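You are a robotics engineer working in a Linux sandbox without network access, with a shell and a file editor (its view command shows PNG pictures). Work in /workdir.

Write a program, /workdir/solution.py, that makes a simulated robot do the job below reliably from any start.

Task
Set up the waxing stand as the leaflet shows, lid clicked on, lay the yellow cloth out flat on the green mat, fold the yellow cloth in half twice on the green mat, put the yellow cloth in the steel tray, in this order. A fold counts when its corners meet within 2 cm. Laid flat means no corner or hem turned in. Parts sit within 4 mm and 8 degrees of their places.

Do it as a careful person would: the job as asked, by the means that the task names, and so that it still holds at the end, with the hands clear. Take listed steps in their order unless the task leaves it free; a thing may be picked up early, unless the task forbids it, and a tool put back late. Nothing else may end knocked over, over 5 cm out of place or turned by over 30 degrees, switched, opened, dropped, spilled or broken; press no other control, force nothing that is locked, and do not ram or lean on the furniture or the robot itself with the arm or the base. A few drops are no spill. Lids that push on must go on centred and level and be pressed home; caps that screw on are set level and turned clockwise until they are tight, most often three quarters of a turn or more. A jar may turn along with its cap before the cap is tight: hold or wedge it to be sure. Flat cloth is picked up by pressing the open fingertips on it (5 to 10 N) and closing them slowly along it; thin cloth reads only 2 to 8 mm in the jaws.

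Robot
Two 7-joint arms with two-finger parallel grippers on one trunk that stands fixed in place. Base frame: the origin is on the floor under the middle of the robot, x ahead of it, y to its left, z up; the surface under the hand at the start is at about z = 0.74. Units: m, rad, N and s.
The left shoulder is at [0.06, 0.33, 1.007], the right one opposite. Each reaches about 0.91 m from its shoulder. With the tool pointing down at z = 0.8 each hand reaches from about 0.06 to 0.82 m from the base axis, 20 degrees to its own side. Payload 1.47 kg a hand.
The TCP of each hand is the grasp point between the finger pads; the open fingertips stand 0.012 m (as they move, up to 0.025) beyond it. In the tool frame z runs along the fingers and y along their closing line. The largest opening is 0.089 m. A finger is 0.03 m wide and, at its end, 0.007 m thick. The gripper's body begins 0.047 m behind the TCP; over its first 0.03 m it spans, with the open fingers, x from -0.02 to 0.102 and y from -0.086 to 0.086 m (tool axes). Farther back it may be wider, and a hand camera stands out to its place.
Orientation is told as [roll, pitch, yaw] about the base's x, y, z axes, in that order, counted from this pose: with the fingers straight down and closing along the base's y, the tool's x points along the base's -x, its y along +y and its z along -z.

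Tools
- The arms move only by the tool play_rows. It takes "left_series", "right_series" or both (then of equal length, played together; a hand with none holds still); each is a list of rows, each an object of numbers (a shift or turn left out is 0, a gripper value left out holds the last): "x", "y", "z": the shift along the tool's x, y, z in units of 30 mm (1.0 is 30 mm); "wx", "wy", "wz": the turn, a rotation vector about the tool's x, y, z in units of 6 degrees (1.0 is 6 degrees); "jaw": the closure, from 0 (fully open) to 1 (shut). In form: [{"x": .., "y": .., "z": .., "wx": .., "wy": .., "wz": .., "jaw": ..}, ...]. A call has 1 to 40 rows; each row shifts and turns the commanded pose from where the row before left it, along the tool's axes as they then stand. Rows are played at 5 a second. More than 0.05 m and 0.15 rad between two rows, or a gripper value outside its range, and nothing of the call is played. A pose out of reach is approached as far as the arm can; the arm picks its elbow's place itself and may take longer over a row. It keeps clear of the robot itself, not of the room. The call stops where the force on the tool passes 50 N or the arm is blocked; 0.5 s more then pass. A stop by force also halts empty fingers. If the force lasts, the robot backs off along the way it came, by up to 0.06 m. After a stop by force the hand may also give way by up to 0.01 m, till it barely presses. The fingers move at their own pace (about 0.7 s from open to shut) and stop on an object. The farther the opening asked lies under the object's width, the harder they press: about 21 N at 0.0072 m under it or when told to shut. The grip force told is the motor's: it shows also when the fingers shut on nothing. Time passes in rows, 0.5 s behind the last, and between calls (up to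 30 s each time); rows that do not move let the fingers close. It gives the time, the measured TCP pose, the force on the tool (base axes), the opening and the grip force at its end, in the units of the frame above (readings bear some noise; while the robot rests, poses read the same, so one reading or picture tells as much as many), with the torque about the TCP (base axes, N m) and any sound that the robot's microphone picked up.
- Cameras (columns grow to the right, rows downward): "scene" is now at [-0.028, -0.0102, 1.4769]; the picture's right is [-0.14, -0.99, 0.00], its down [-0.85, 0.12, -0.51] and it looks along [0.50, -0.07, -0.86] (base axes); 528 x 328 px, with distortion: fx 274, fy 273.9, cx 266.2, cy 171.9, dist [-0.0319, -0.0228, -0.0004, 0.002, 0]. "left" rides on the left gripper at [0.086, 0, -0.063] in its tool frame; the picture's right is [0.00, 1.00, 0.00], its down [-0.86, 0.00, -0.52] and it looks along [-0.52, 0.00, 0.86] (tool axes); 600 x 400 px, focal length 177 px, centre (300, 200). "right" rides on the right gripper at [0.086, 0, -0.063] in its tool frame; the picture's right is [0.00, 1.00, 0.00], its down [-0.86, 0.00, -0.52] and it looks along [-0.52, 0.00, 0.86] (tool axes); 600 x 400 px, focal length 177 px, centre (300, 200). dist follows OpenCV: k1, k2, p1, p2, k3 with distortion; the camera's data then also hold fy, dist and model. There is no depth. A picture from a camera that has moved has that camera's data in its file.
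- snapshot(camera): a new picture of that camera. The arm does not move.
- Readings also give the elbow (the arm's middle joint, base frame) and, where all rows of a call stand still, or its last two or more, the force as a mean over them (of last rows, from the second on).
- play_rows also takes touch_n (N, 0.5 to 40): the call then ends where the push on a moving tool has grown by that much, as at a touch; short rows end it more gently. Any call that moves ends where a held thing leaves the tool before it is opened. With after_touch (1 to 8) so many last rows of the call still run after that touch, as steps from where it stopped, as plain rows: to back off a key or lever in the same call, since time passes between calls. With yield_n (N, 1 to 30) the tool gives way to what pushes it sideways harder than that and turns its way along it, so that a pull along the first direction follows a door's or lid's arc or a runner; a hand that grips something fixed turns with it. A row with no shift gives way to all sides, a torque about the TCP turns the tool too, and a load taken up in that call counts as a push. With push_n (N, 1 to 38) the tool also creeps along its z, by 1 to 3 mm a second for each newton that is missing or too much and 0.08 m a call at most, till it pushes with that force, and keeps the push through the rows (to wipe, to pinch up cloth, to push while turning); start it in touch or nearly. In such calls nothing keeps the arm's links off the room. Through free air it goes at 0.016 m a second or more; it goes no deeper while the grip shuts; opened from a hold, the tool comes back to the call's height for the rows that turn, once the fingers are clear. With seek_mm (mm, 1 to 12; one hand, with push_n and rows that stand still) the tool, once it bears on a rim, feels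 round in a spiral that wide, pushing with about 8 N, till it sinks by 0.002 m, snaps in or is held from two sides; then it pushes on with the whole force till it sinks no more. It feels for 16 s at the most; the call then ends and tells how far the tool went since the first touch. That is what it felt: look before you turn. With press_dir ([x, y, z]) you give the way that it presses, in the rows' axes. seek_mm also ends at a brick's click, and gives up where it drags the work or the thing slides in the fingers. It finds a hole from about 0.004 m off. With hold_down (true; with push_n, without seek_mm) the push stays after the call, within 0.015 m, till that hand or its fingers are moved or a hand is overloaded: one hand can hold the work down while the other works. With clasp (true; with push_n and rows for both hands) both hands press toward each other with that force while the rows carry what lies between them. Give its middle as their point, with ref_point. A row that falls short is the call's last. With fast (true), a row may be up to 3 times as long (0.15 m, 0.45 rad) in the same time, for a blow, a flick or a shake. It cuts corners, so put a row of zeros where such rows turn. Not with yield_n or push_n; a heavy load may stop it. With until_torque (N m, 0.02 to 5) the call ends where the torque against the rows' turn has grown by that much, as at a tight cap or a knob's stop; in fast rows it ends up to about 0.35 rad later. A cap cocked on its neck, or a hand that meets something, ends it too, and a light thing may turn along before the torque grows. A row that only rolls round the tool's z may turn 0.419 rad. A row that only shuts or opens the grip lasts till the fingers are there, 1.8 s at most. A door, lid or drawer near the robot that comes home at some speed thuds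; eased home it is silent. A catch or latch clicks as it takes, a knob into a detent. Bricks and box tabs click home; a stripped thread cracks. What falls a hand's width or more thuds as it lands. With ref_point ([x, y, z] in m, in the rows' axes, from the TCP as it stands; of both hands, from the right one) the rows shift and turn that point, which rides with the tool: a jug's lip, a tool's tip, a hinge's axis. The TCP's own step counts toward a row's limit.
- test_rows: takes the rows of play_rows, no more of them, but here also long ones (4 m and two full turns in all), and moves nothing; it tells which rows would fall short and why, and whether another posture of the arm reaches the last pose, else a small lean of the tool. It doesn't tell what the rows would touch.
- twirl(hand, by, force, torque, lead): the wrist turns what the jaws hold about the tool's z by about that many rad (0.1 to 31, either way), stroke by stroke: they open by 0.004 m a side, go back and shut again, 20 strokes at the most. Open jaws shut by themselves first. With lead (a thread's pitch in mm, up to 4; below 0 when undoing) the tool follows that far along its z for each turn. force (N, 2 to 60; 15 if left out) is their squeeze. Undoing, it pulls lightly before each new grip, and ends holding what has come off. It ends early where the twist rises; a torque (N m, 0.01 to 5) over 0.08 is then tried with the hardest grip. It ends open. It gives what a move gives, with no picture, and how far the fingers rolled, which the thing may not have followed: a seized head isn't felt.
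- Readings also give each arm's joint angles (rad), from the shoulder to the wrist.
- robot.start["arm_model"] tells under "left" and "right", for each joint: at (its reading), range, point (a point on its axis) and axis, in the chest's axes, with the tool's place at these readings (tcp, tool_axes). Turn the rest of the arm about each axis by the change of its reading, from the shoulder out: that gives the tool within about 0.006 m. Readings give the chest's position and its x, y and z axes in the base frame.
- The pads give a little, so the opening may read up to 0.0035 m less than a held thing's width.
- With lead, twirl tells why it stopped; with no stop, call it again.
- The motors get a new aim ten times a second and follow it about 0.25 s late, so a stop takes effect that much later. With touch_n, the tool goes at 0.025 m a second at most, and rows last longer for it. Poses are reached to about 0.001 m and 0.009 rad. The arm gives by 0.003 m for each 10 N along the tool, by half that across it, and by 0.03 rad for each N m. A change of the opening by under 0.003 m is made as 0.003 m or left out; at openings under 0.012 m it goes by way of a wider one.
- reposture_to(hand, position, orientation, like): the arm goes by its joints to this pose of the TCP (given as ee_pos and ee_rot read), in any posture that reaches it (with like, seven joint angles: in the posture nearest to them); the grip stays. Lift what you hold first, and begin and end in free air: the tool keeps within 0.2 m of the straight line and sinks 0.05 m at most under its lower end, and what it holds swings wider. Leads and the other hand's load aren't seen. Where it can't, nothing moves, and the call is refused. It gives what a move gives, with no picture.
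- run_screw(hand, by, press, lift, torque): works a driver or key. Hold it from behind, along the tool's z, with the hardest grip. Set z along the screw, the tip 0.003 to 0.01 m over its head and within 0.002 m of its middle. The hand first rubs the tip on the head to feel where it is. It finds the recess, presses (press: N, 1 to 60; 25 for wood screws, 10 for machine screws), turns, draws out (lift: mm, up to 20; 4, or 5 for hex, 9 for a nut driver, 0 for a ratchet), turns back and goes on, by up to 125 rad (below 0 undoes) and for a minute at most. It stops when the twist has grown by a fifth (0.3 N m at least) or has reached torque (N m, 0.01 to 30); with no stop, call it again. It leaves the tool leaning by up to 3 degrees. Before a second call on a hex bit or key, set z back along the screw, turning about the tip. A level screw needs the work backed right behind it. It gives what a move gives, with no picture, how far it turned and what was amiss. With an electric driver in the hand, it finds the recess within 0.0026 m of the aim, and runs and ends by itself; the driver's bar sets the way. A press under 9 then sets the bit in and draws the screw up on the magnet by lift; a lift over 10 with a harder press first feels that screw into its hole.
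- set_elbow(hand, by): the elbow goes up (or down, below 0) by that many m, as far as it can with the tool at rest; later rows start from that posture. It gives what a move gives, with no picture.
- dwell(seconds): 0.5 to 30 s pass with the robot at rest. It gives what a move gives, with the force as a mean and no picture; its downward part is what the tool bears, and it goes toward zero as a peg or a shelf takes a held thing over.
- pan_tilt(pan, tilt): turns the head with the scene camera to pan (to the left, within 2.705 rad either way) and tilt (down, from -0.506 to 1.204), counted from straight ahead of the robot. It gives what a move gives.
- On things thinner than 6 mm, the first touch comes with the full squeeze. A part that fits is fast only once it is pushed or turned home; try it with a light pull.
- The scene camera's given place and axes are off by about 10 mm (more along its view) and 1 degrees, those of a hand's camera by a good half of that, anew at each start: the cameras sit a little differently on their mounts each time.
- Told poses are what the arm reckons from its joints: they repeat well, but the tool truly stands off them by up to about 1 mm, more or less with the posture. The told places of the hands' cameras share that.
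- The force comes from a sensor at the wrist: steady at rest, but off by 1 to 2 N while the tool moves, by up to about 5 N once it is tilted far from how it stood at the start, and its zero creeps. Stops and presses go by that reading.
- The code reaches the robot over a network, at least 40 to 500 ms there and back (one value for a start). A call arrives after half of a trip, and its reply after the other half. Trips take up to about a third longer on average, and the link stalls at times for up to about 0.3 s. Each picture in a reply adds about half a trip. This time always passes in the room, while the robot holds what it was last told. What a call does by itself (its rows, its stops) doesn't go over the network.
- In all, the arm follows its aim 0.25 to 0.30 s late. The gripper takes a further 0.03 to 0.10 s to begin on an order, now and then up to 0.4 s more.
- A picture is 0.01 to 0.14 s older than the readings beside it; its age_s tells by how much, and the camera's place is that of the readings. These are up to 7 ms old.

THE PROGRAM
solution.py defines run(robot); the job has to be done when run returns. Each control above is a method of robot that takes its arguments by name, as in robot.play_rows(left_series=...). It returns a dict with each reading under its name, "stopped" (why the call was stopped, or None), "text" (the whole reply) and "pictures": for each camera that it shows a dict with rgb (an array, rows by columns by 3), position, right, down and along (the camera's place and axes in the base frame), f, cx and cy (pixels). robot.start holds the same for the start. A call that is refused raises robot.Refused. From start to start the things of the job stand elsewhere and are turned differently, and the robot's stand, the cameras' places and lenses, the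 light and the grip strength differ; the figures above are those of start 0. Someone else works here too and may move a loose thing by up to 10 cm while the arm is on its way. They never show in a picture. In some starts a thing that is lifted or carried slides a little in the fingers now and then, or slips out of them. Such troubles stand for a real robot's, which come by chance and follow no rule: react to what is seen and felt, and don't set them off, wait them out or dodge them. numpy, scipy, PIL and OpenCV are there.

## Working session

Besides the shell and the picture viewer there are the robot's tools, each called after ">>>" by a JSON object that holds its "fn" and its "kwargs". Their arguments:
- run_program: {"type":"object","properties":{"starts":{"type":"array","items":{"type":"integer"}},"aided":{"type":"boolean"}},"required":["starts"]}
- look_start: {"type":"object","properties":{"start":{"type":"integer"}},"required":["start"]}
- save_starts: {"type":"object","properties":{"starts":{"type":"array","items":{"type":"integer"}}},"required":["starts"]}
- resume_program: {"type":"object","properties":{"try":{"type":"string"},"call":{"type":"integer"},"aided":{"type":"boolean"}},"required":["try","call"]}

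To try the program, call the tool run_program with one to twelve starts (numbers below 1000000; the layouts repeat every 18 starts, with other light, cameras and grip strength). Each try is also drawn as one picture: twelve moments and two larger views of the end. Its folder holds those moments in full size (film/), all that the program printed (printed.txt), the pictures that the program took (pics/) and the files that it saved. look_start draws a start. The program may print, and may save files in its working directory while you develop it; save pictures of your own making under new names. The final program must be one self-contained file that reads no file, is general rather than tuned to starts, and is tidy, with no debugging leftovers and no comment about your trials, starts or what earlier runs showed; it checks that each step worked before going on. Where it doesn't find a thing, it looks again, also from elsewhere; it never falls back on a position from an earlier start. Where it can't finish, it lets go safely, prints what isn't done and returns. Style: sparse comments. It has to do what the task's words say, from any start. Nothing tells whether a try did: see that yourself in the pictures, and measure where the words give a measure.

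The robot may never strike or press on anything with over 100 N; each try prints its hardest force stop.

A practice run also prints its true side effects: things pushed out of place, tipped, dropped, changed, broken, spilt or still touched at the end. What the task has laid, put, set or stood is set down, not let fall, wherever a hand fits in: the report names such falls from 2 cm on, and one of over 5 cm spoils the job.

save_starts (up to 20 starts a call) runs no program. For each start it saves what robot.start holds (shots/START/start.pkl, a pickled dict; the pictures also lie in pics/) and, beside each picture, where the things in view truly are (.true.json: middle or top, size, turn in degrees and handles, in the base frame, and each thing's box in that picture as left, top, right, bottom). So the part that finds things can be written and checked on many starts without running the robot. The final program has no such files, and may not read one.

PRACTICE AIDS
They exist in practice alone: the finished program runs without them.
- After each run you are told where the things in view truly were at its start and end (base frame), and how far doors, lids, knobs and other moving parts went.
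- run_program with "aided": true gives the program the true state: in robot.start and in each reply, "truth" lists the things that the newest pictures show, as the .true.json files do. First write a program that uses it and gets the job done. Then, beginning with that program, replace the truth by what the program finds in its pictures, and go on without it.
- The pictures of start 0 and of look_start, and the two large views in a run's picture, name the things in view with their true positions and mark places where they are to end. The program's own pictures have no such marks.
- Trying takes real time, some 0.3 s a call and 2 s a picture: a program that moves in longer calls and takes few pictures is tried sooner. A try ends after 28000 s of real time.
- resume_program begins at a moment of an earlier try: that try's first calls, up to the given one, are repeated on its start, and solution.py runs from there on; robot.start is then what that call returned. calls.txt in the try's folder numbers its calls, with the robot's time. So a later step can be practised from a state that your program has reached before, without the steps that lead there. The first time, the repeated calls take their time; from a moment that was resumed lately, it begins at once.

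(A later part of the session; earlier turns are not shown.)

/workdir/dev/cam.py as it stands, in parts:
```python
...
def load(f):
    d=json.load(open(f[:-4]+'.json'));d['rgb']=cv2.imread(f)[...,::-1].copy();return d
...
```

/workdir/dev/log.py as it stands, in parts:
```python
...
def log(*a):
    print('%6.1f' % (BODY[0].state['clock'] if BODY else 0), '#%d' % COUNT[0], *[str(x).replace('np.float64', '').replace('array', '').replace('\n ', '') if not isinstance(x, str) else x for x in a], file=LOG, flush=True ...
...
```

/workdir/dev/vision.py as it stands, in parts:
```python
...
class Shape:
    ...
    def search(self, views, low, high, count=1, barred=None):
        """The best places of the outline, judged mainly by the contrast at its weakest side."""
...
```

```bash
cd /workdir && cat dev/motion.py dev/site.py dev/log.py
```

```text
import copy

import numpy as np
import cv2
from scipy import ndimage
from scipy.optimize import least_squares
from scipy.spatial.transform import Rotation

HANDS = ('left', 'right')
SIDE = {'left': 1, 'right': -1}
SHOULDER = {h: np.array([0.06, 0.33 * s, 1.007]) for h, s in SIDE.items()}
FINGERS_DOWN = np.diag([-1.0, 1.0, -1.0])
OPENING = 0.089
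ARM_SPAN = 0.63
UP = np.array([0.0, 0.0, 1.0])


class Trouble(Exception):
    pass


def rotvec(v):
    return Rotation.from_rotvec(v).as_matrix()


def heading(a):
    return np.array([np.cos(a), np.sin(a)])


def bearing(v):
    return float(np.arctan2(v[1], v[0]))


def wrap(a, period=2 * np.pi):
    return (a + period / 2) % period - period / 2


def unit(v):
    return np.asarray(v, float) / max(np.linalg.norm(v), 1e-9)


def at(xy, z):
    return np.array([xy[0], xy[1], z], float)


def jaw_for(width):
    return float(np.clip(1 - width / OPENING, 0, 1))


def fingertip(width):
    """How far the fingertips stand beyond the TCP."""
    return 0.012 + 0.013 * np.sqrt(max(0.0, 1 - (width / OPENING) ** 2))


def hand_boxes(width):
    """The gripper as boxes in the tool frame, each by two opposite corners; the first six are in its camera's view."""
    pad, tip = width / 2, fingertip(width)
    half = np.array([[(-0.015, pad, tip - 0.04), (0.015, pad + 0.008, tip)],
                     [(-0.016, pad, tip - 0.065), (0.016, pad + 0.021, tip - 0.038)],
                     [(-0.02, pad * 0.8, -0.06), (0.02, 0.052 + 0.4 * width, tip - 0.056)]])
    rest = [[(-0.04, -0.056, -0.3), (0.04, 0.056, -0.045)], [(0.03, -0.025, -0.1), (0.115, 0.025, -0.052)],
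            [(-0.06, -0.03, -0.12), (0, 0.03, -0.075)]]
    return np.sort(np.concatenate([half, half * [1, -1, 1], rest]), axis=1)


def box_corners(box):
    return np.array(np.meshgrid(*box.T)).reshape(3, -1).T


def hand_points(pose, width):
    """Points along the edges of the gripper's boxes."""
    points = []
    for box in hand_boxes(width):
        corners = box_corners(box)
        for i, j in zip(*np.nonzero(np.triu((corners[:, None] != corners).sum(-1) == 1))):
            points += list(np.linspace(corners[i], corners[j], 2 + int(np.linalg.norm(corners[i] - corners[j]) / 0.03)))
    return np.unique(points, axis=0) @ pose.R.T + pose.p


def clearance(pose, width, points):
    """The least distance of the gripper from a cloud of points."""
    local = ((points - pose.p) @ pose.R)[:, None]
    boxes = hand_boxes(width)
    outside = np.maximum(boxes[:, 0] - local, local - boxes[:, 1])
    return float(np.min(np.linalg.norm(np.maximum(outside, 0), axis=-1) + np.minimum(outside.max(-1), 0)))


class Pose:
    """Place of the TCP, yaw (not wrapped) and lean: the way the fingers point off the plumb line, in rad."""

    def __init__(self, p, yaw, lean=(0.0, 0.0)):
        self.p, self.yaw, self.lean = np.array(p, float), float(yaw), np.array(lean, float)

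    @property
    def R(self):
        return rotvec([self.lean[1], -self.lean[0], 0]) @ rotvec([0, 0, self.yaw]) @ FINGERS_DOWN

    @staticmethod
    def of(p, R, near):
        z = R[:, 2]
        lean = unit(z[:2]) * np.arccos(np.clip(-z[2], -1, 1))
        flat = rotvec([-lean[1], lean[0], 0]) @ R @ FINGERS_DOWN
        return Pose(p, near + wrap(bearing(flat[:2, 0]) - near), lean)

    def shifted(self, d):
        return Pose(self.p + d, self.yaw, self.lean)

    def raised(self, z):
        return Pose(at(self.p, z), self.yaw, self.lean)

    def toward(self, other, t):
        return Pose(self.p + t * (other.p - self.p), self.yaw + t * (other.yaw - self.yaw),
                    self.lean + t * (other.lean - self.lean))


def azimuth(hand, p):
    return bearing(np.asarray(p)[:2] - SHOULDER[hand][:2])


def stretch(hand, pose):
    """Distance from shoulder to wrist that the pose takes."""
    z = pose.R[:, 2]
    a = pose.p - 0.247 * z - SHOULDER[hand]
    along = a @ z
    return float(np.hypot(along, np.linalg.norm(a - along * z) - 0.076))


def wrist_room(hand, p, yaw):
    """How far the last joint stays from its ends, in rad."""
    return np.pi - 0.09 - abs(SIDE[hand] * (yaw - azimuth(hand, p)) - np.pi)


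def reaching(hand, p, yaw, way=None, most=0.9):
    """The pose at p that leans no more than the reach needs."""
    way = heading(azimuth(hand, p)) if way is None else way
    for lean in np.arange(0, most + 0.01, 0.02):
        pose = Pose(p, yaw, lean * way)
        if stretch(hand, pose) <= ARM_SPAN:
            break
    return pose


class Body:
    """Moves the arms and keeps the newest readings."""

    def __init__(self, robot):
        self.robot = robot
        self.state = dict(robot.start)
        self.aim = {h: self.pose(h) for h in HANDS}
        self.snaps = 0

    def call(self, name, **args):
        reply = getattr(self.robot, name)(**args)
        self.state.update({k: v for k, v in reply.items() if k != 'pictures'})
        self.snaps += any(line.startswith('heard') and ('snap' in line or 'click' in line)
                          for line in reply['text'].splitlines())
        return reply

    def pose(self, hand):
        p = np.array(self.state[hand + '_ee_pos'])
        R = Rotation.from_euler('xyz', self.state[hand + '_ee_rot']).as_matrix() @ FINGERS_DOWN
        near = azimuth(hand, p) + SIDE[hand] * (self.state[hand + '_joint angles'][6] + np.pi)
        return Pose.of(p, R, near)

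    def width(self, hand):
        return self.state[hand + '_gripper_width']

    def force(self, hand):
        return np.array(self.state[hand + '_force'])

    @staticmethod
    def rows_through(poses):
        rows = []
        for a, b in zip(poses, poses[1:]):
            shift = a.R.T @ (b.p - a.p) / 0.03
            turn = Rotation.from_matrix(a.R.T @ b.R).as_rotvec() / np.radians(6)
            rows.append(dict(zip(('x', 'y', 'z', 'wx', 'wy', 'wz'), map(float, (*shift, *turn)))))
        return rows

    def steps(self, routes, step):
        tracks = {h: [self.aim[h]] for h in routes}
        for leg in zip(*routes.values()):
            legs = {h: (tracks[h][-1], b) for h, b in zip(routes, leg)}
            n = max(max(np.linalg.norm(b.p - a.p) / step,
                        np.hypot(b.yaw - a.yaw, np.linalg.norm(b.lean - a.lean)) / 0.135)
                    for a, b in legs.values())
            n = max(1, int(np.ceil(n - 1e-6)))
            for h, (a, b) in legs.items():
                tracks[h] += [a.toward(b, (i + 1) / n) for i in range(n)]
        return tracks

    def follow(self, routes, step=0.045, jaw=None, rest=0, **options):
        """Takes the hands through their lists of poses; tells whether they got to the end."""
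        tracks = self.steps(routes, step)
        for track in tracks.values():
            track += [track[-1]] * rest
        count = len(next(iter(tracks.values()))) - 1
        for i in range(0, count, 40):
            series = {}
            for h, track in tracks.items():
                rows = series[h + '_series'] = self.rows_through(track[i:i + 41])
                closure = jaw.get(h) if isinstance(jaw, dict) else jaw
                if closure is not None:
                    rows[0]['jaw'] = float(closure)
            reply = self.call('play_rows', **series, **options)
            arrived = not reply['stopped']
            for h, track in tracks.items():
                goal, now = track[min(i + 40, count)], self.pose(h)
                near = np.linalg.norm(now.p - goal.p) < 0.004 and np.linalg.norm(now.R - goal.R) < 0.06
                self.aim[h] = goal if near and not reply['stopped'] else now
                arrived = arrived and near
            if not arrived:
                return False
        return True

    def go(self, hand, *poses, **options):
        return self.follow({hand: poses}, **options)

    def grip(self, hands, closures, **options):
        rows = [{'jaw': float(c)} for c in closures]
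        reply = self.call('play_rows', **{h + '_series': rows for h in hands}, **options)
        if 'push_n' in options:
            self.aim.update({h: self.pose(h) for h in hands})
        return reply


MAT = Shape(rectangle(MAT_SIDE, MAT_SIDE), MAT_TOP, 'green', 0.15, cell=0.007, yaws=(-0.8, 0.8))
PLATE = Shape(rectangle(0.25, 0.1), 0.748, 'bright', 0.3, cell=0.004)
LEAFLET = Shape(rectangle(0.03, 0.42), 0.745, 'bright', 0.4, cell=0.005, sides=(1, 2, 3), yaws=(-0.7, 0.7))
TRAY = Shape(rectangle(0.218, 0.218), 0.765, 'pale', 0.11, cell=0.003, yaws=(-np.pi / 4, np.pi / 4))
TRAY.cues = [('pale', (-0.5, 1, -0.5))]
CAMERA = np.array([0.086, 0, -0.063])
PARK = {h: Pose([0.34, 0.42 * s, 1.06], 2.6 * s) for h, s in SIDE.items()}


def prism(outline, place, low, high):
    points = along_outline(outline, 0.008)[0]
    heights = np.linspace(low, high, int((high - low) / 0.012) + 2)
    return placed(np.concatenate([level(points, z) for z in heights]), place)


def strain(hand, pose):
    """What a pose costs the arm; infinite out of reach."""
    span = stretch(hand, pose)
    if not 0.135 < span < ARM_SPAN or wrist_room(hand, pose.p, pose.yaw) < 0.12:
        return np.inf
    return 40 * max(0, 0.19 - span) + 20 * max(0, span - 0.6) + 2.5 * np.linalg.norm(pose.lean)


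def own_yaw(hand, p, yaw):
    """The same yaw, counted as the hand's last joint can take it."""
    middle = azimuth(hand, p) + SIDE[hand] * np.pi
    return middle + wrap(yaw - middle)


def drawn_in(hand, pose):
    while stretch(hand, pose) > ARM_SPAN:
        pose = pose.shifted(at(-0.005 * heading(azimuth(hand, pose.p)), 0))
    return pose


class Site:
    """What is known of the table, and moves that keep clear of it."""

    def __init__(self, body):
        self.body = body
        self.mounts = {}
        self.obstacles = {}
        self.mat = self.leaflet = None

    def cloud(self, but=()):
        return np.concatenate([[[0, 0, 0]]] + [c for name, c in self.obstacles.items() if name not in but])

    def room(self, pose, width, cloud):
        corners = np.concatenate([box_corners(box) for box in hand_boxes(width)[[1, 2, 4, 5, 6, 7, 8]]])
        near = cloud[np.linalg.norm(cloud - pose.p + 0.1 * pose.R[:, 2], axis=1) < 0.25]
        above = np.min(corners @ pose.R[2]) + pose.p[2] - TABLE
        return min(above, clearance(pose, width, near)) if len(near) else above

    def other_hand(self, hand):
        other = HANDS[hand == 'left']
        pose = self.body.aim[other]
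        wrist = pose.p - 0.27 * pose.R[:, 2]
        arm = np.linspace(wrist, self.body.state[other + '_elbow'], 8)[:, None] + 0.06 * np.r_[np.eye(3), -np.eye(3)]
        return np.r_[hand_points(pose, self.body.width(other)), arm.reshape(-1, 3)]

    def route(self, hand, goal, floor, width, but=()):
        """The lowest clear way up, across and down."""
        here, cloud = self.body.aim[hand], np.r_[self.cloud(but), self.other_hand(hand)]
        options = []
        for rise in np.arange(0, 0.2, 0.03):
            a, b = (drawn_in(hand, p.raised(max(p.p[2], floor + rise))) for p in (here, goal))
            for share in (0.5, 0.0, 1.0):
                middle = a.toward(b, share)
                middle = drawn_in(hand, Pose((a.p + b.p) / 2, middle.yaw, middle.lean))
                poses = [p.toward(q, t) for p, q in ((a, middle), (middle, b)) for t in np.linspace(0, 1, 7)]
                room = min(self.room(p, width, cloud) for p in poses)
                sound = all(stretch(hand, p) > 0.135 and wrist_room(hand, p.p, p.yaw) > 0 for p in poses)
                options.append((min(room, 0.02) - (not sound), -len(options), [a, middle, b, goal]))
                if options[-1][0] >= 0.02:
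                    return options[-1][2]
        return max(options)[2]

    def tuck(self, hand):
        elbow = np.array(self.body.state[hand + '_elbow'])[:2] - SHOULDER[hand][:2]
        if abs(elbow @ heading(azimuth(hand, self.body.aim[hand].p) + np.pi / 2)) > 0.07:
            self.body.call('set_elbow', hand=hand, by=0.2)

    def travel(self, hand, goal, floor=0.86, jaw=None, but=(), **options):
        body = self.body
        width = body.width(hand) if jaw is None else max(body.width(hand), OPENING * (1 - jaw))
        self.tuck(hand)
        arrived = body.go(hand, *self.route(hand, goal, floor, width, but), jaw=jaw, rest=2, **options)
        self.tuck(hand)
        return arrived

    def park(self, *hands):
        for hand in hands:
            self.travel(hand, PARK[hand], floor=0.95)

    def look(self, camera):
        view = View(self.body.call('snapshot', camera=camera)['pictures'][camera], self.mounts.get(camera, np.zeros(6)))
        if camera in HANDS:
            pose = self.body.pose(camera)
            for box in [*hand_boxes(self.body.width(camera))[:6], np.array([(-0.03, -0.056, -0.056), (0.032, 0.056, -0.045)])]:
                view.hide(box_corners(box) @ pose.R.T + pose.p)
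        return view

    def viewpoint(self, hand, point, yaw=None, lean=None, behind=0.0):
        """A pose that brings the hand's camera to the point or as near to it as may be."""
        cloud, way = np.r_[self.cloud(), self.other_hand(hand)], heading(azimuth(hand, point))
        wish = self.body.aim[hand].yaw if yaw is None else own_yaw(hand, point, yaw)
        options = []
        for turn in np.arange(-3, 3.1, 0.25):
            for tilt in [0 * way, 0.2 * way, 0.4 * way] if lean is None else [lean]:
                for back in (0, 0.02, 0.05, 0.1, 0.15, 0.2, 0.3, -0.05, -0.1):
                    pose = Pose(point, wish + turn, tilt)
                    pose = pose.shifted(at(-back * way, 0) - pose.R @ (CAMERA - [behind, 0, 0]))
                    cost = strain(hand, pose) + 25 * abs(back) + abs(turn) * (0.3 if yaw is None else 4)
                    options.append((cost, len(options), pose))
        for cost, _, pose in sorted(options):
            if np.isfinite(cost) and self.room(pose, OPENING, cloud) > 0.02:
                return pose
        raise Trouble('found no place to look from')

    def look_from(self, hand, point, yaw=None, lean=None, jaw=None, behind=0.0):
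        self.travel(hand, self.viewpoint(hand, point, yaw, lean, behind), jaw=jaw)
        return self.look(hand)

    def find_mat(self):
        self.body.follow({h: [self.body.aim[h].raised(max(1.03, self.body.aim[h].p[2]))] for h in HANDS}, jaw=1)
        self.park(*HANDS)
        for head in (None, (0, 1.0), (0.4, 0.9), (-0.4, 0.9), (0, 0.7)):
            if head:
                self.body.call('pan_tilt', pan=head[0], tilt=head[1])
            view = self.look('scene')
            for place in MAT.search([view], (0.25, -0.5), (0.85, 0.5)):
                self.mat, share = MAT.fit([view], place)
                if share > 0.4:
                    return
        raise Trouble('the green mat is not to be seen')

    def calibrate(self, camera, views):
        """Finds how a camera really sits, from the mat's edges in its pictures."""
        x = np.r_[np.zeros(6), self.mat]
        doubt = np.r_[[0.02] * 3, [0.01] * 3, [0.02, 0.02, 0.05] if camera in HANDS else [1e-5] * 3]

        def misfit(y, seen):
            for view in views:
                view.set_mount(y[:6])
            return np.r_[MAT.misfit(views, seen, y[6:]), (y - np.r_[np.zeros(6), self.mat]) / doubt]

        for reach in (25, 8, 3, 2):
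            seen = [MAT.sightings(view, x[6:], reach, all_sides=True) for view in views]
            x = least_squares(misfit, x, loss='cauchy', f_scale=reach / 6, x_scale=doubt, args=(seen,)).x
            off = misfit(x, seen)[:-9]
        if np.sum(np.abs(off) < 1) < 100 * len(views):
            return False
        self.mounts[camera], self.mat = x[:6], x[6:]
        return True

    def study_mat(self, hand):
        side, views = SIDE[hand], []
        for attempt in range(2):
            for ahead, aside, height, yaw, lean in ((0.05, 0.2, 0.28, 3.1, 0), (0.05, -0.05, 0.2, 3.1, 0),
                                                    (-0.1, -0.1, 0.25, 1.6, 0), (0.0, -0.05, 0.25, 1.6, 0.4),
                                                    (-0.1, 0.1, 0.3, 0.3, 0)):
                point = at(self.mat[:2] + [ahead, side * aside], TABLE + height + 0.03 * attempt)
                views.append(self.look_from(hand, point, side * yaw, np.array([0, -side * lean]), jaw=1))
            if self.calibrate(hand, views):
                return views
        raise Trouble(f'the {hand} camera does not show the mat clearly')

    def note_leaflet(self, views):
        for place in LEAFLET.search(views, self.mat[:2] + [0.1, -0.3], self.mat[:2] + [0.45, 0.7]):
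            across, up = np.meshgrid(np.linspace(-0.22, 0.22, 23), np.linspace(0, 1, 18))
            sheet = np.stack([0.193 * up - 0.018, across, TABLE + 0.268 * up], -1).reshape(-1, 3)
            self.leaflet, self.obstacles['leaflet'] = place, placed(sheet, place)

    def behind_leaflet(self, xy):
        if self.leaflet is None:
            return np.zeros(xy.shape[:-1], bool)
        ahead, aside = np.moveaxis(turned(xy - self.leaflet[:2], -self.leaflet[2]), -1, 0)
        return (ahead > -0.02) & (np.abs(aside) < 0.21 + 0.2 * ahead)


LOG = open('log.txt', 'w')
np.set_printoptions(precision=4, suppress=True, linewidth=200)
BODY = []
def log(*a):
    print('%6.1f' % (BODY[0].state['clock'] if BODY else 0), '#%d' % COUNT[0], *[str(x).replace('np.float64', '').replace('array', '').replace('\n ', '') if not isinstance(x, str) else x for x in a], file=LOG, flush=True)
COUNT = [0]
ELB = {}
def elbow_off(b, h):
    return float(SIDE[h] * (np.array(b.state[h + '_elbow'])[:2] - SHOULDER[h][:2]) @ heading(azimuth(h, b.state[h + '_ee_pos']) + np.pi / 2))
_init, _call = Body.__init__, Body.call
def init(s, robot):
    _init(s, robot); BODY.append(s)
def call(s, name, **k):
    COUNT[0] += 1
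    o = _call(s, name, **k)
    for h in HANDS:
        e = elbow_off(s, h)
        if abs(e) > 0.09 and abs(e - ELB.get(h, 0)) > 0.03: log('   elbow', h, round(e, 2), name)
        if abs(e - ELB.get(h, 0)) > 0.03: ELB[h] = e
    extra = [l for l in o['text'].split('\n') if l and not any(l.startswith(w) for w in ('clock', 'left_', 'right_', 'chest', 'head', 'left joints', 'right joints', 'pictures', 'taken'))]
    extra = [e for e in extra if 'changed by as much' not in e and 'stops so far' not in e and not (name == 'set_elbow' and 'out of reach' in e)]
    if extra: log('   >>', name, [e[:200] for e in extra])
    return o
Body.__init__, Body.call = init, call
def true(name):
    return [t for t in BODY[0].state.get('truth', []) if name in t['name']]
def truth(stand, part, tag):
    b = BODY[0]
    if 'truth' not in b.state: return
    if tag != 'set': b.call('snapshot', camera='left')
    key = {'pot': 'wax pot', 'billet': 'sample billet'}.get(part.name, part.name.split()[-1])
    T = true(key)
    if T:
        p = b.pose('left').p
        t = min(T, key=lambda t: np.linalg.norm(t['centre'] - p))
        s = stand.seat(part.seat)
        log('   TRUE', tag, part.name, 'rel tcp', ((t['centre'] - p) * 1000).round(1), 'rel seat', ((t['centre'][:2] - s[:2]) * 1000).round(1), 'z', t['foot_top_z'], 'tilt', t['tilt'], 'yaw', round(np.degrees(wrap(np.radians(t['yaw']) - s[2], np.pi))))
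import pickle
def own():
    c = true('yellow cloth')
    return np.array(c[0]['own_corners']) if c else None
def cloth_truth(tag=''):
    c = true('yellow cloth')
    if c:
        o = own()
        log('   TRUE', tag, c[0]['own_corners'], 'open', c[0]['lies_open'], 'top', c[0]['top_z'], 'd01 12 23 30 02 13', [round(1000 * np.linalg.norm(o[i] - o[j])) for i, j in ((0, 1), (1, 2), (2, 3), (3, 0), (0, 2), (1, 3))])
SHOWN = [0]
def show(seen, *points):
    im = np.repeat(seen.mask[..., None].astype(np.uint8) * 120, 3, 2)
    def px(p): return tuple(int(v) for v in np.rint((np.asarray(p)[:2] - seen.plan.xy[0, 0]) / seen.plan.cell)[::-1])
    for p in points: cv2.circle(im, px(p), 4, (0, 255, 0), 1)
    if own() is not None:
        for p in own(): cv2.circle(im, px(p), 3, (0, 0, 255), -1)
    SHOWN[0] += 1
    cv2.imwrite('sil_%02d.png' % SHOWN[0], im[::-1, ::-1])
def checkpoint(site, tag):
    pickle.dump({k: v for k, v in vars(site).items() if k != 'body'}, open('site.pkl', 'wb'))
    log('CHECKPOINT', tag)
def resume(robot, run):
    b = Body(robot); site = Site(b)
    vars(site).update(pickle.load(open(f'/workdir/runs/{run}/site.pkl', 'rb')))
    return b, site, Cloth(site)
def refresh(cam='scene'):
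    BODY[0].call('snapshot', camera=cam)
def guarded(f):
    def run(robot):
        try: f(robot)
        except Exception:
            import traceback; log('CRASH', traceback.format_exc()[-700:])
    return run
def variant():
    n = int(open('/workdir/dev/variant').read()); open('/workdir/dev/variant', 'w').write(str(n + 1)); log('VARIANT', n); return n
def stage(tag):
    c = true('yellow cloth')
    if c:
        o = own(); D = lambda i, j, n=3: round(1000 * np.linalg.norm((o[i] - o[j])[:n]))
        P = [(0, 1), (1, 2), (2, 3), (3, 0), (0, 2), (1, 3)]
        log('STAGE', tag, 'open', c[0]['lies_open'], [D(*p) for p in P], 'xy', [D(*p, 2) for p in P] if c[0]['lies_open'] < 0.6 else '', 'z', ((o[:, 2] - 0.744) * 1000).round().astype(int).tolist(), 'top', round(1000 * (c[0]['top_z'] - 0.744)))
def verbose(*hands):
    inner = Body.call
    def call(s, name, **k):
        o = inner(s, name, **k)
        if name != 'snapshot':
            for h in hands:
                p = s.pose(h); log('    ', name[:4], 'push' if 'push_n' in k else '', h[0], p.p, round(p.yaw, 2), p.lean.round(2), 'q', np.round(s.state[h + '_joint angles'], 2), 'F', s.force(h), 'st', round(stretch(h, p), 3))
        return o
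    Body.call = call
START = [0]
def calibrated(robot):
    import glob, json, os
    START[0] = int(os.getcwd().split('start')[1])
    for d in sorted(glob.glob('/workdir/runs/09[05-9]_start*') + glob.glob('/workdir/runs/1[0-9][0-9]_start*')):
        f = d + '/pics/000_left.json'
        if os.path.exists(f) and os.path.exists(d + '/site.pkl') and np.allclose(json.load(open(f))['position'], robot.start['pictures']['left']['position'], atol=2e-4):
            b, site, c = resume(robot, d.split('/')[-1]); checkpoint(site, 'cached ' + d[-12:])
            b.follow({h: [b.aim[h].raised(max(1.03, b.aim[h].p[2]))] for h in HANDS}, jaw=1); site.park(*HANDS)
            return b, site, c
    b = Body(robot); site = Site(b)
    site.find_mat()
    views = site.study_mat('left'); site.note_leaflet(views); site.park('left')
    site.study_mat('right'); site.park('right'); checkpoint(site, 'calibrated')
    return b, site, Cloth(site)
```

```bash
cd /workdir && cat dev/stand.py dev/run_stand.py
```

```text
PLATE_TOP = 0.748
RING, SLOTS = -0.085, (0.005, 0.095)


class Part:
    """A part of the stand. Each grip is the turn of the hand against the part, the width and a cost."""

    def __init__(self, name, shape, height, grips, finger_floor, seat, foot, entry):
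        self.name, self.shape, self.height, self.grips = name, shape, height, grips
        self.finger_floor, self.seat, self.foot, self.entry = finger_floor, seat, foot, entry
        self.seated = shape.lifted(foot - TABLE)

    def cloud(self, place, foot=TABLE):
        top = min(self.height, self.shape.points[:, 2].max() - TABLE + 0.003)
        return np.r_[prism(self.shape.outline, place, foot, foot + top),
                     prism(circle(0.009, 8), place, foot + top, foot + self.height)]


def all_round(width):
    return [(turn, width, 0) for turn in np.arange(24) * np.pi / 12]


REST = Shape(rectangle(0.016, 0.07), 0.788, 'blue', 0.2, solid_from=0.743)
REST.points[:, 2] = np.interp(np.abs(REST.points[:, 1]), [0.0215, 0.022, 0.027], [0.78, 0.789, 0.794])
REST_GRIPS = [(np.pi / 2, 0.016, 0), (-np.pi / 2, 0.016, 0), (0, 0.07, 1.5), (np.pi, 0.07, 1.5)]
POT = Part('pot', Shape(circle(0.0237), 0.798, 'red', 0.25, rim=True), 0.058, all_round(0.05), 0.026,
           RING, PLATE_TOP, 0.03)
LID = Part('lid', Shape(circle(0.028), 0.756, 'red', 0.3, solid_from=0.742), 0.016, all_round(0.056), 0.0025,
           RING, 0.798, 0.02)
DAUBER = Part('dauber', Shape(circle(0.0205), 0.78, 'orange', 0.15), 0.074, all_round(0.018), 0.045, RING, 0.774, 0.05)
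RESTS = [Part(name, REST, 0.054, REST_GRIPS, 0.017, slot, PLATE_TOP, 0.024)
         for name, slot in zip(('first rest', 'second rest'), SLOTS)]
BILLET = Part('billet', Shape(rectangle(0.14, 0.04), 0.764, 'bright', 0.4, cell=0.003), 0.024,
              [(0, 0.04, 0), (np.pi, 0.04, 0)], 0.003, np.mean(SLOTS), 0.788, 0.024)
BILLET.seated = Shape(BILLET.shape.outline, 0.812, 'warm', 0.04, cell=0.003)
PARTS = [POT, LID, DAUBER, *RESTS, BILLET]


class Stand:
    """Sets up the waxing stand with the left hand."""
    hand = 'left'

    def __init__(self, site):
        self.site, self.body = site, site.body
        self.plate = None
        self.loose = {}
        self.pot_offset = np.zeros(3)
        self.left = list(PARTS)

    def overview(self, attempt=0):
        site = self.site
        spots = ([(0.12, 0.22, 1.6, 0), (0.12, 0.42, 3.1, 0.35), (-0.03, 0.38, 0.6, 0)],
                 [(0.1, 0.05, 1.0, 0), (0.18, 0.3, 3.1, 0.45), (0.05, 0.5, 4.6, 0)])[attempt % 2]
        return [site.look_from(self.hand, at(site.mat[:2] + (x, y), TABLE + 0.31), yaw, np.array([lean, 0]), jaw=1)
                for x, y, yaw, lean in spots]

    def area(self):
        return self.site.mat[:2] + [-0.2, -0.15], self.site.mat[:2] + [0.36, 0.7]

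    def find_parts(self, views):
        self.loose.clear()
        for shape in dict.fromkeys(part.shape for part in reversed(self.left)):
            parts = [part for part in self.left if part.shape is shape]
            for part, place in zip(parts, shape.search(views, *self.area(), len(parts), self.taken_up)):
                self.note(part, shape.fit(views, place, (3, 2))[0])

    def taken_up(self, xy):
        """Where no further part can be standing."""
        taken = self.site.behind_leaflet(xy)
        for place, half in [(self.plate, (0.125, 0.05))] + [
                (self.loose[p.name], p.shape.outline.max(0) + 0.005) for p in self.left if p.name in self.loose]:
            taken |= np.all(np.abs(turned(xy - place[:2], -place[2])) < half, -1)
        return taken

    def note(self, part, place):
        self.loose[part.name] = place
        self.site.obstacles[part.name] = part.cloud(place)

    def find_plate(self, views):
        site = self.site
        for place in PLATE.search(views, *self.area()):
            views = [site.look_from(self.hand, at(placed([[along, 0.0]], place)[0], TABLE + 0.21), place[2] + np.pi / 2)
                     for along in (-0.06, 0.06)]
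            place, share = PLATE.fit(views, place)
            if share > 0.5:
                self.plate = min((place + [0, 0, turn] for turn in (0, np.pi)), key=lambda p: -self.slot_marks(views, p))
                site.obstacles['plate'] = np.r_[
                    prism(circle(0.032), self.seat(RING), PLATE_TOP, 0.77),
                    np.concatenate([prism(rectangle(0.028, 0.084), self.seat(s), PLATE_TOP, 0.762) for s in SLOTS])]
                return True
        return False

    @staticmethod
    def slot_marks(views, place):
        """How much straight edge there is where the outer slot would be with the plate lying this way round."""
        across = np.arange(-0.018, 0.0181, 0.001) + SLOTS[1]
        grid = np.stack(np.meshgrid(across, np.linspace(-0.03, 0.03, 25), [0.758]), -1)[:, :, 0]
        total = 0
        for view in views:
            px = view.project(placed(grid, place))
            if view.shows(px).all():
                total += np.abs(np.median(np.diff(sample(view.tone('bright'), px), axis=1), axis=0)).sum()
        return total

    def seat(self, along):
        return np.r_[placed([[along, 0.0]], self.plate)[0], self.plate[2]]

    def target(self, part):
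        return self.seat(part.seat) + {LID: 1, DAUBER: 0.5}.get(part, 0) * self.pot_offset

    def survey(self, mat_views):
        site = self.site
        for attempt in range(3):
            views = self.overview(attempt)
            site.calibrate(self.hand, mat_views + views)
            if site.leaflet is None:
                site.note_leaflet(views + mat_views[-1:])
            if self.plate is not None or self.find_plate(views):
                self.find_parts(views)
                if len(self.loose) == len(self.left):
                    return
        if self.plate is None:
            raise Trouble('the base plate is not to be seen')

    def inspect(self, shape, place, within):
        """Finds an outline from straight above, near the given place."""
        long = shape.radius > 0.05
        yaw = place[2] + np.pi / 2 if long else None
        if long and np.cos(yaw - azimuth(self.hand, place)) > 0:
            yaw += np.pi
        for _ in range(3):
            view = self.site.look_from(self.hand, at(place, shape.z + (0.2 if long else 0.16)), yaw, jaw=0)
            found = shape.near([view], place, within)
            if found is None or np.linalg.norm(found[:2] - place[:2]) < 0.008:
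                break
            place = found
        return found

    def locate(self, part):
        for attempt in range(4):
            place = self.inspect(part.shape, self.loose[part.name], 0.02) if part.name in self.loose else None
            if place is not None:
                self.note(part, place)
                return place
            self.find_parts(self.overview(attempt))
        raise Trouble(f'the {part.name} is not to be found')

    def holds(self, part, place, foot, turns, width, lean):
        """Poses of the hand that hold the part at this place."""
        depth, drop = min(0.012, part.height / 2), 0.015 * abs(np.sin(lean))
        for turn in turns:
            yaw = own_yaw(self.hand, place, place[2] + turn)
            pose = Pose(at(place, foot + part.finger_floor + depth * np.cos(lean) + drop), yaw, lean * heading(yaw))
            yield pose.shifted((depth - fingertip(width)) * pose.R[:, 2])

    def cost(self, pose, width, cloud, lift):
        cost = max(strain(self.hand, pose), strain(self.hand, pose.shifted(lift * UP)))
        if np.isfinite(cost):
            room = min(self.site.room(pose.shifted(z * UP), width, cloud) for z in (0, lift / 2))
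            cost += 300 * max(0, 0.012 - room) + 50 * (room < 0.001)
        return cost + 0.15 * abs(pose.yaw - self.body.aim[self.hand].yaw)

    def plan(self, part, place, foot):
        """The best pair of poses for taking the part and for setting it in."""
        cloud, seat = self.site.cloud(but=[part.name]), self.target(part)
        around = self.site.cloud(but=[part.name, 'plate'] + [p.name for p in PARTS if p.seat == part.seat])
        best = (np.inf,)
        for lean in sorted(np.arange(-0.9, 0.91, 0.075), key=abs):
            if 5 * abs(lean) > best[0]:
                break
            for width in {grip[1] for grip in part.grips}:
                turns, _, extra = zip(*(grip for grip in part.grips if grip[1] == width))
                gap = min(OPENING, width + 0.022)
                take = min((self.cost(p, gap, cloud, part.height), i, p)
                           for i, p in enumerate(self.holds(part, place, foot, turns, width, lean)))
                if take[0] < best[0]:
                    put = min((self.cost(p, width + 0.012, around, 0.04), i, p)
                              for i, p in enumerate(self.holds(part, seat, part.foot, turns, width, lean)))
                    best = min(best, (take[0] + put[0] + extra[0], width, gap, take[2], put[2]), key=lambda b: b[0])
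        if not np.isfinite(best[0]):
            raise Trouble(f'the {part.name} is out of reach')
        return best[1:]

    def take(self, part, shape, place, foot):
        """Grips the part if it is still at its place; gives its width and the poses here and at its seat."""
        body, site, hand = self.body, self.site, self.hand
        width, gap, take, put = self.plan(part, place, foot)
        above = take.shifted((part.height - part.finger_floor + 0.012) * UP)
        if not site.travel(hand, above, floor=0.85, jaw=jaw_for(gap), but=[part.name]):
            return None
        now = shape.near([site.look(hand)], place, 0.006)
        log('check', part.name, now is not None and (now - place).round(4), 'lean', take.lean.round(2), 'w', width)
        if now is None or np.linalg.norm(now[:2] - place[:2]) > 0.0045:
            return None
        if self.lower(take, 6, step=0.01) < 0.002:
            body.grip([hand], np.linspace(jaw_for(gap), jaw_for(width - 0.01), 5))
            body.grip([hand], [1])
            if self.holding(width):
                return width, take, put
            body.grip([hand], [jaw_for(gap)] * 3)
        body.go(hand, above)
        return None

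    def lower(self, goal, force, step=0.004):
        """Goes down until the hand bears on something, twice to be sure; gives its height over the goal."""
        height = np.inf
        for _ in range(4):
            arrived = self.body.go(self.hand, goal, step=step, rest=1, touch_n=force)
            before, height = height, self.body.pose(self.hand).p[2] - goal.p[2]
            if arrived or before - height < 0.002:
                break
        return height

    def holding(self, width):
        return abs(self.body.width(self.hand) - width + 0.001) < 0.004 and 'left the tool' not in str(self.body.state['stopped'])

    def carry(self, part, width, foot, put):
        site, here = self.site, self.body.aim[self.hand]
        cloud = site.cloud(but=['leaflet'])
        path = np.linspace(here.p[:2], put.p[:2], 20)
        near = np.linalg.norm(cloud[:, None, :2] - path, axis=-1).min(1) < part.shape.radius + 0.03
        floor = cloud[near, 2].max(initial=TABLE) + 0.018 + here.p[2] - foot
        self.body.go(self.hand, here.shifted(0.02 * UP), step=0.01)
        arrived = self.holding(width) and site.travel(self.hand, put.shifted((part.entry + 0.008) * UP), floor, step=0.03)
        return arrived and self.holding(width)

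    def set_in(self, part, put):
        """Lowers the held part into its seat; tells whether it went in."""
        body, hand = self.body, self.hand
        height = self.lower(put.shifted(-0.005 * UP), 4) - 0.005
        log('touch', part.name, round(height, 4))
        if height > (0.011 if part is BILLET else 0.007):
            body.grip([hand], [1] * 3, push_n=8, seek_mm=6, press_dir=[float(v) for v in -put.R[2]])
            height = body.pose(hand).p[2] - put.p[2]
            log('seek', part.name, (body.pose(hand).p - put.p).round(4), body.force(hand))
        return height < (0.016 if part in (POT, DAUBER) else 0.012)

    def press(self, snaps, most):
        """Presses down a millimetre at a time until the lid is heard to snap."""
        start = self.body.aim[self.hand]
        for depth in np.arange(0.001, 0.013, 0.001):
            if self.body.snaps > snaps or self.body.force(self.hand)[2] > most:
                break
            self.body.go(self.hand, start.shifted(-depth * UP), rest=1)

    def press_lid_home(self, place, snaps):
        pose = min((Pose(at(place, LID.seated.z + fingertip(0.036)), own_yaw(self.hand, place, yaw), lean)
                    for yaw in np.arange(12) * np.pi / 6 for lean in [(0, 0)]),
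                   key=lambda p: self.cost(p, 0.036, self.site.cloud(but=['pot', 'lid']), 0.03))
        self.site.travel(self.hand, pose.shifted(0.025 * UP), jaw=jaw_for(0.036), but=['pot', 'lid'])
        self.lower(pose.shifted(-0.003 * UP), 4)
        self.press(snaps, 30)
        self.body.go(self.hand, pose.shifted(0.03 * UP), step=0.015)

    def let_go(self, part, width):
        body, hand = self.body, self.hand
        if body.force(hand)[2] > 3:
            body.go(hand, body.pose(hand))
        body.grip([hand], [jaw_for(width + 0.012)] * 3)
        body.go(hand, body.aim[hand].shifted((part.height - part.finger_floor + 0.02) * UP), step=0.015)

    def put_back(self, part, width, take):
        body, hand = self.body, self.hand
        body.go(hand, body.aim[hand].shifted(0.02 * UP), step=0.01)
        self.site.travel(hand, take.shifted(0.02 * UP), floor=body.aim[hand].p[2] + 0.02, step=0.03)
        self.lower(take.shifted(-0.004 * UP), 4)
        self.let_go(part, width)

    def fit(self, part):
        body, site, hand = self.body, self.site, self.hand
        seat, snaps, misplaced = self.seat(part.seat), body.snaps, None
        for _ in range(7):
            shape, place, foot = misplaced or (part.shape, self.locate(part), TABLE)
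            grip = self.take(part, shape, place, foot)
            if grip is None:
                continue
            width, take, put = grip
            truth(self, part, 'taken')
            misplaced = None
            site.obstacles.pop(part.name, None)
            carried = self.carry(part, width, foot, put)
            truth(self, part, 'carried' if carried else 'LOST')
            if not (carried and self.set_in(part, put)):
                if self.holding(width):
                    self.put_back(part, width, take)
                continue
            if part is LID:
                self.press(snaps, 18)
            self.let_go(part, width)
            site.obstacles[part.name] = part.cloud(seat, part.foot)
            place = self.inspect(part.seated, seat, 0.008 if part is not BILLET else 0.02)
            log('seen', part.name, place is not None and (place - seat).round(4))
            truth(self, part, 'set')
            if place is None:
                self.loose.pop(part.name, None)
            elif part in (DAUBER, BILLET) and np.linalg.norm(place[:2] - self.target(part)[:2]) > 0.0024:
                misplaced = part.seated, place, part.foot
            else:
                for _ in range(2):
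                    if part is LID and body.snaps == snaps:
                        self.press_lid_home(place, snaps)
                if part is LID and body.snaps == snaps:
                    raise Trouble('the lid did not click on')
                if part in (POT, LID):
                    self.pot_offset = np.r_[place[:2] - seat[:2], 0]
                return
        raise Trouble(f'the {part.name} could not be set in')

    def set_up(self):
        while self.left:
            self.fit(self.left[0])
            self.loose.pop(self.left.pop(0).name, None)
def run(robot):
    b=Body(robot);site=Site(b)
    site.find_mat();log('mat',site.mat)
    views=site.study_mat('left');log('mat',site.mat,site.mounts)
    st=Stand(site);st.survey(views);log('mat',site.mat,site.mounts,'leaflet',site.leaflet,'plate',st.plate,st.loose)
    st.set_up()
    site.park('left');site.look('scene')
```

```bash
cd /workdir && cp dev/cloth.py dev/cloth_v10.py && cat st.sh && for s in 0 1 2 5 7 8 10 13 15 17; do echo "== $s"; python3 - <<EOF
import re,pickle,numpy as np
L=open('runs/109_start$s/log.txt').read().split('\n')
site=pickle.load(open('runs/109_start$s/site.pkl','rb'))
m=site['mat'][:2]
last=None
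for l in L:
    if 'TRUE' in l and '[[' in l:
        last=np.array(eval(re.search(r'\[\[.*?\]\]',l).group(0)))
    if 'STAGE spread' in l or 'STAGE fold1' in l or 'STAGE fold2' in l:
        print(l.split()[3], 'x',((last[:,0].min()-m[0])*1000).round(),((last[:,0].max()-m[0])*1000).round(),'y',((last[:,1].min()-m[1])*1000).round(),((last[:,1].max()-m[1])*1000).round(), 'mat',m.round(3))
EOF
done
```

```text
for d in $(ls -d runs/$1_start* | sort -t t -k4 -n); do [ -n "$2" ] && ! echo " $2 " | grep -q " ${d##*start} " && continue; echo "== $d"; grep -E "STAGE|CRASH|flat\?| short |leant|force" $d/log.txt | grep -vE "${3:-zzzz}" | sed -E 's/^ *[0-9.]+ //; s/STAGE //; s/,//g; s/xy \[[^]]*\]//; s/xy +//' | cut -c1-130; done
== 0
spread x -137.0 171.0 y -171.0 150.0 mat [ 0.434 -0.057]
fold1 x -34.0 -30.0 y -169.0 150.0 mat [ 0.434 -0.057]
fold2 x -30.0 -19.0 y 41.0 56.0 mat [ 0.434 -0.057]
== 1
spread x -168.0 135.0 y -166.0 155.0 mat [0.586 0.044]
fold1 x -148.0 -115.0 y -175.0 155.0 mat [0.586 0.044]
fold2 x -138.0 -105.0 y -170.0 155.0 mat [0.586 0.044]
fold2 x -120.0 -26.0 y 26.0 66.0 mat [0.586 0.044]
== 2
spread x -160.0 144.0 y -169.0 149.0 mat [0.535 0.046]
fold1 x -115.0 -114.0 y -168.0 151.0 mat [0.535 0.046]
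fold2 x -113.0 -103.0 y 43.0 58.0 mat [0.535 0.046]
== 5
spread x -169.0 143.0 y -177.0 151.0 mat [0.534 0.046]
fold1 x -120.0 -106.0 y -163.0 156.0 mat [0.534 0.046]
fold2 x -100.0 -97.0 y 60.0 70.0 mat [0.534 0.046]
== 7
spread x -161.0 143.0 y -168.0 153.0 mat [0.534 0.044]
fold1 x -114.0 -111.0 y -167.0 156.0 mat [0.534 0.044]
fold2 x -128.0 -109.0 y 35.0 62.0 mat [0.534 0.044]
== 8
spread x -159.0 150.0 y -176.0 151.0 mat [ 0.484 -0.005]
fold1 x -78.0 -67.0 y -162.0 156.0 mat [ 0.484 -0.005]
fold2 x -72.0 -62.0 y 55.0 64.0 mat [ 0.484 -0.005]
== 10
spread x -161.0 147.0 y -170.0 149.0 mat [ 0.534 -0.004]
fold1 x -120.0 -87.0 y -179.0 152.0 mat [ 0.534 -0.004]
fold2 x -128.0 29.0 y 33.0 81.0 mat [ 0.534 -0.004]
== 13
spread x -133.0 175.0 y -165.0 150.0 mat [ 0.384 -0.206]
fold1 x -11.0 -7.0 y -169.0 151.0 mat [ 0.384 -0.206]
fold2 x -17.0 -2.0 y 35.0 51.0 mat [ 0.384 -0.206]
== 15
spread x -182.0 121.0 y -168.0 148.0 mat [ 0.636 -0.006]
spread x -177.0 122.0 y -168.0 149.0 mat [ 0.636 -0.006]
== 17
spread x -189.0 72.0 y -136.0 181.0 mat [ 0.686 -0.055]
spread x -190.0 40.0 y -145.0 172.0 mat [ 0.686 -0.055]
```

```bash
cd /workdir && python3 - <<'EOF'
import glob,re
for d in sorted(glob.glob('runs/10[4-9]_start*')):
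    L=open(d+'/log.txt').read().split('\n')
    for i,l in enumerate(L):
        if ' sides [' in l and 'survey' not in l:
            st=[x for x in L[:i] if 'STAGE fold' in x][-1]
            sv=[x for x in L[:i] if 'survey' in x][-1]
            print(d[5:].ljust(12),re.sub(r'.*STAGE ','',st).split('z')[0].replace(',',''),'|',l.split('sides')[1],'|',sv.split('survey')[1].split('sides')[0])
EOF
grep -h lengths runs/109*/log.txt | cut -c1-60 | awk '{print $4,$5,$6}' | tr '\n' ';'
```

```text
107_start0   fold1 open 0.5 [318 2 314 3 317 315] xy [318 1 314 3 317 315]  |  [317. 164. 321. 162.] |  0.52 True blunt [6. 7. 5. 4.] 
107_start0   fold2 open 0.27 [18 15 19 18 27 22] xy [17 15 18 18 26 21]  |  [165. 168. 177. 151.] |  0.28 True blunt [10. 20.  4. 12.] 
107_start10  fold1 open 0.5 [3 315 3 317 315 317] xy [3 315 2 317 315 317]  |  [309. 160. 320. 157.] |  0.505 True blunt [7. 3. 5. 2.] 
107_start10  fold2 open 0.26 [15 17 9 10 13 13] xy [15 15 9 4 10 10]  |  [162. 162. 163. 154.] |  0.263 True blunt [10.  5.  2.  7.] 
107_start2   fold1 open 0.5 [5 315 7 313 320 309] xy [4 315 6 313 320 309]  |  [311. 164. 322. 160.] |  0.51 True blunt [6. 5. 3. 3.] 
107_start2   fold2 open 0.25 [9 10 5 8 8 13] xy [9 8 5 3 3 11]  |  [155. 162. 165. 160.] |  0.262 True blunt [15.  3.  3. 11.] 
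107_start9   fold1 open 0.49 [4 317 11 311 317 311] xy [2 317 7 311 317 311]  |  [315. 163. 321. 162.] |  0.52 True blunt [4. 4. 4. 1.] 
107_start9   fold2 open 0.27 [5 5 31 27 7 27] xy [3 5 31 26 5 27]  |  [164. 171. 168. 159.] |  0.273 True blunt [6. 9. 3. 8.] 
109_start0   fold1 open 0.5 [317 3 319 5 319 317] xy [317 3 319 0 319 317]  |  [318. 162. 322. 160.] |  0.523 True blunt [4. 3. 2. 2.] 
109_start0   fold2 open 0.26 [15 7 11 12 19 5] xy [15 7 11 12 19 4]  |  [166. 158. 160. 163.] |  0.267 True blunt [7. 3. 2. 5.] 
109_start1   fold1 open 0.53 [318 13 319 35 331 306] xy [318 13 319 35 331 306]  |  [312. 162. 321. 175.] |  0.538 True blunt [5. 4. 4. 5.] 
109_start1   fold2 open 0.29 [38 94 19 84 102 80] xy [38 94 19 84 102 80]  |  [191. 175. 157. 143.] |  0.289 True blunt [21. 17.  3.  6.] 
109_start10  fold1 open 0.53 [318 15 319 35 332 305] xy [318 15 319 35 332 305]  |  [315. 164. 320. 175.] |  0.54 True blunt [3. 4. 3. 7.] 
109_start10  fold2 open 0.33 [76 103 20 139 158 89] xy [76 103 20 139 158 89]  |  [157. 229. 156. 165.] |  0.336 True blunt [13. 10.  3.  6.] 
109_start13  fold1 open 0.5 [315 5 319 4 320 314] xy [315 5 319 1 320 314]  |  [318. 164. 320. 160.] |  0.523 True blunt [4. 2. 4. 3.] 
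109_start13  fold2 open 0.27 [18 4 16 7 22 13] xy [18 4 16 7 22 13]  |  [155. 163. 159. 162.] |  0.267 True blunt [7. 9. 2. 5.] 
109_start2   fold1 open 0.51 [314 5 319 1 319 314] xy [314 5 319 0 319 314]  |  [315. 160. 321. 160.] |  0.517 True blunt [2. 6. 4. 4.] 
109_start2   fold2 open 0.26 [5 5 15 15 10 14] xy [5 5 15 15 10 14]  |  [151. 165. 158. 160.] |  0.258 True blunt [7. 5. 5. 4.] 
109_start3   fold1 open 0.88 [305 273 317 272 418 408] xy   |  [318. 270. 319. 274.] |  0.907 True blunt [4. 7. 3. 3.] 
109_start5   fold1 open 0.5 [318 2 318 1 319 317] xy [318 1 318 1 319 317]  |  [312. 161. 323. 161.] |  0.511 True blunt [4. 3. 6. 4.] 
109_start5   fold2 open 0.26 [4 3 8 8 2 10] xy [4 3 8 8 1 10]  |  [157. 161. 157. 159.] |  0.258 True blunt [10.  6.  1.  2.] 
109_start7   fold1 open 0.5 [314 5 319 9 310 323] xy [314 5 319 9 310 323]  |  [314. 162. 326. 161.] |  0.514 True blunt [4. 3. 3. 4.] 
109_start7   fold2 open 0.27 [27 3 26 12 24 29] xy [27 3 26 12 24 29]  |  [155. 177. 158. 154.] |  0.277 True blunt [ 4.  3. 18.  2.] 
109_start8   fold1 open 0.51 [317 2 318 1 318 317] xy [317 1 318 1 318 317]  |  [316. 162. 321. 161.] |  0.515 True blunt [4. 5. 4. 5.] 
109_start8   fold2 open 0.26 [4 6 10 10 10 9] xy [4 6 9 10 10 9]  |  [160. 163. 159. 156.] |  0.262 True blunt [7. 2. 3. 5.] 
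109_start9   fold1 open 0.49 [31 318 16 314 305 326] xy [30 318 16 314 305 326]  |  [312. 175. 319. 167.] |  0.527 True blunt [11.  5. 11.  7.] 
109_start9   fold2 open 0.27 [41 61 34 17 37 31] xy [39 60 33 13 37 31]  |  [168. 174. 151. 154.] |  0.28 True blunt [6. 8. 4. 4.] 
left [141. 144.];right [140. 151.];left [151. 144.];right [141. 144.];left [140. 144.];right [126. 128.];left [136. 161.];left [144. 134.];right [132. 138.];left [139. 145.];right [125. 132.];left [182. 168.];right [127. 127.];left [142. 143.];right [137. 149.];left [142. 136.];right [152. 141.];left [142. 144.];right [141. 145.];left [146. 146.];right [139. 143.];left [161. 130.];left [170. 117.];left [168. 117.];left [140. 145.];right [137. 148.];left [149. 147.];right [140. 141.];left [140. 147.];right [138. 147.];left [143. 142.];right [141. 131.];left [134. 147.];right [139. 146.];left [139. 147.];right [144. 143.];left [140. 129.];right [129. 142.];left [152. 165.];right [138. 146.];
```

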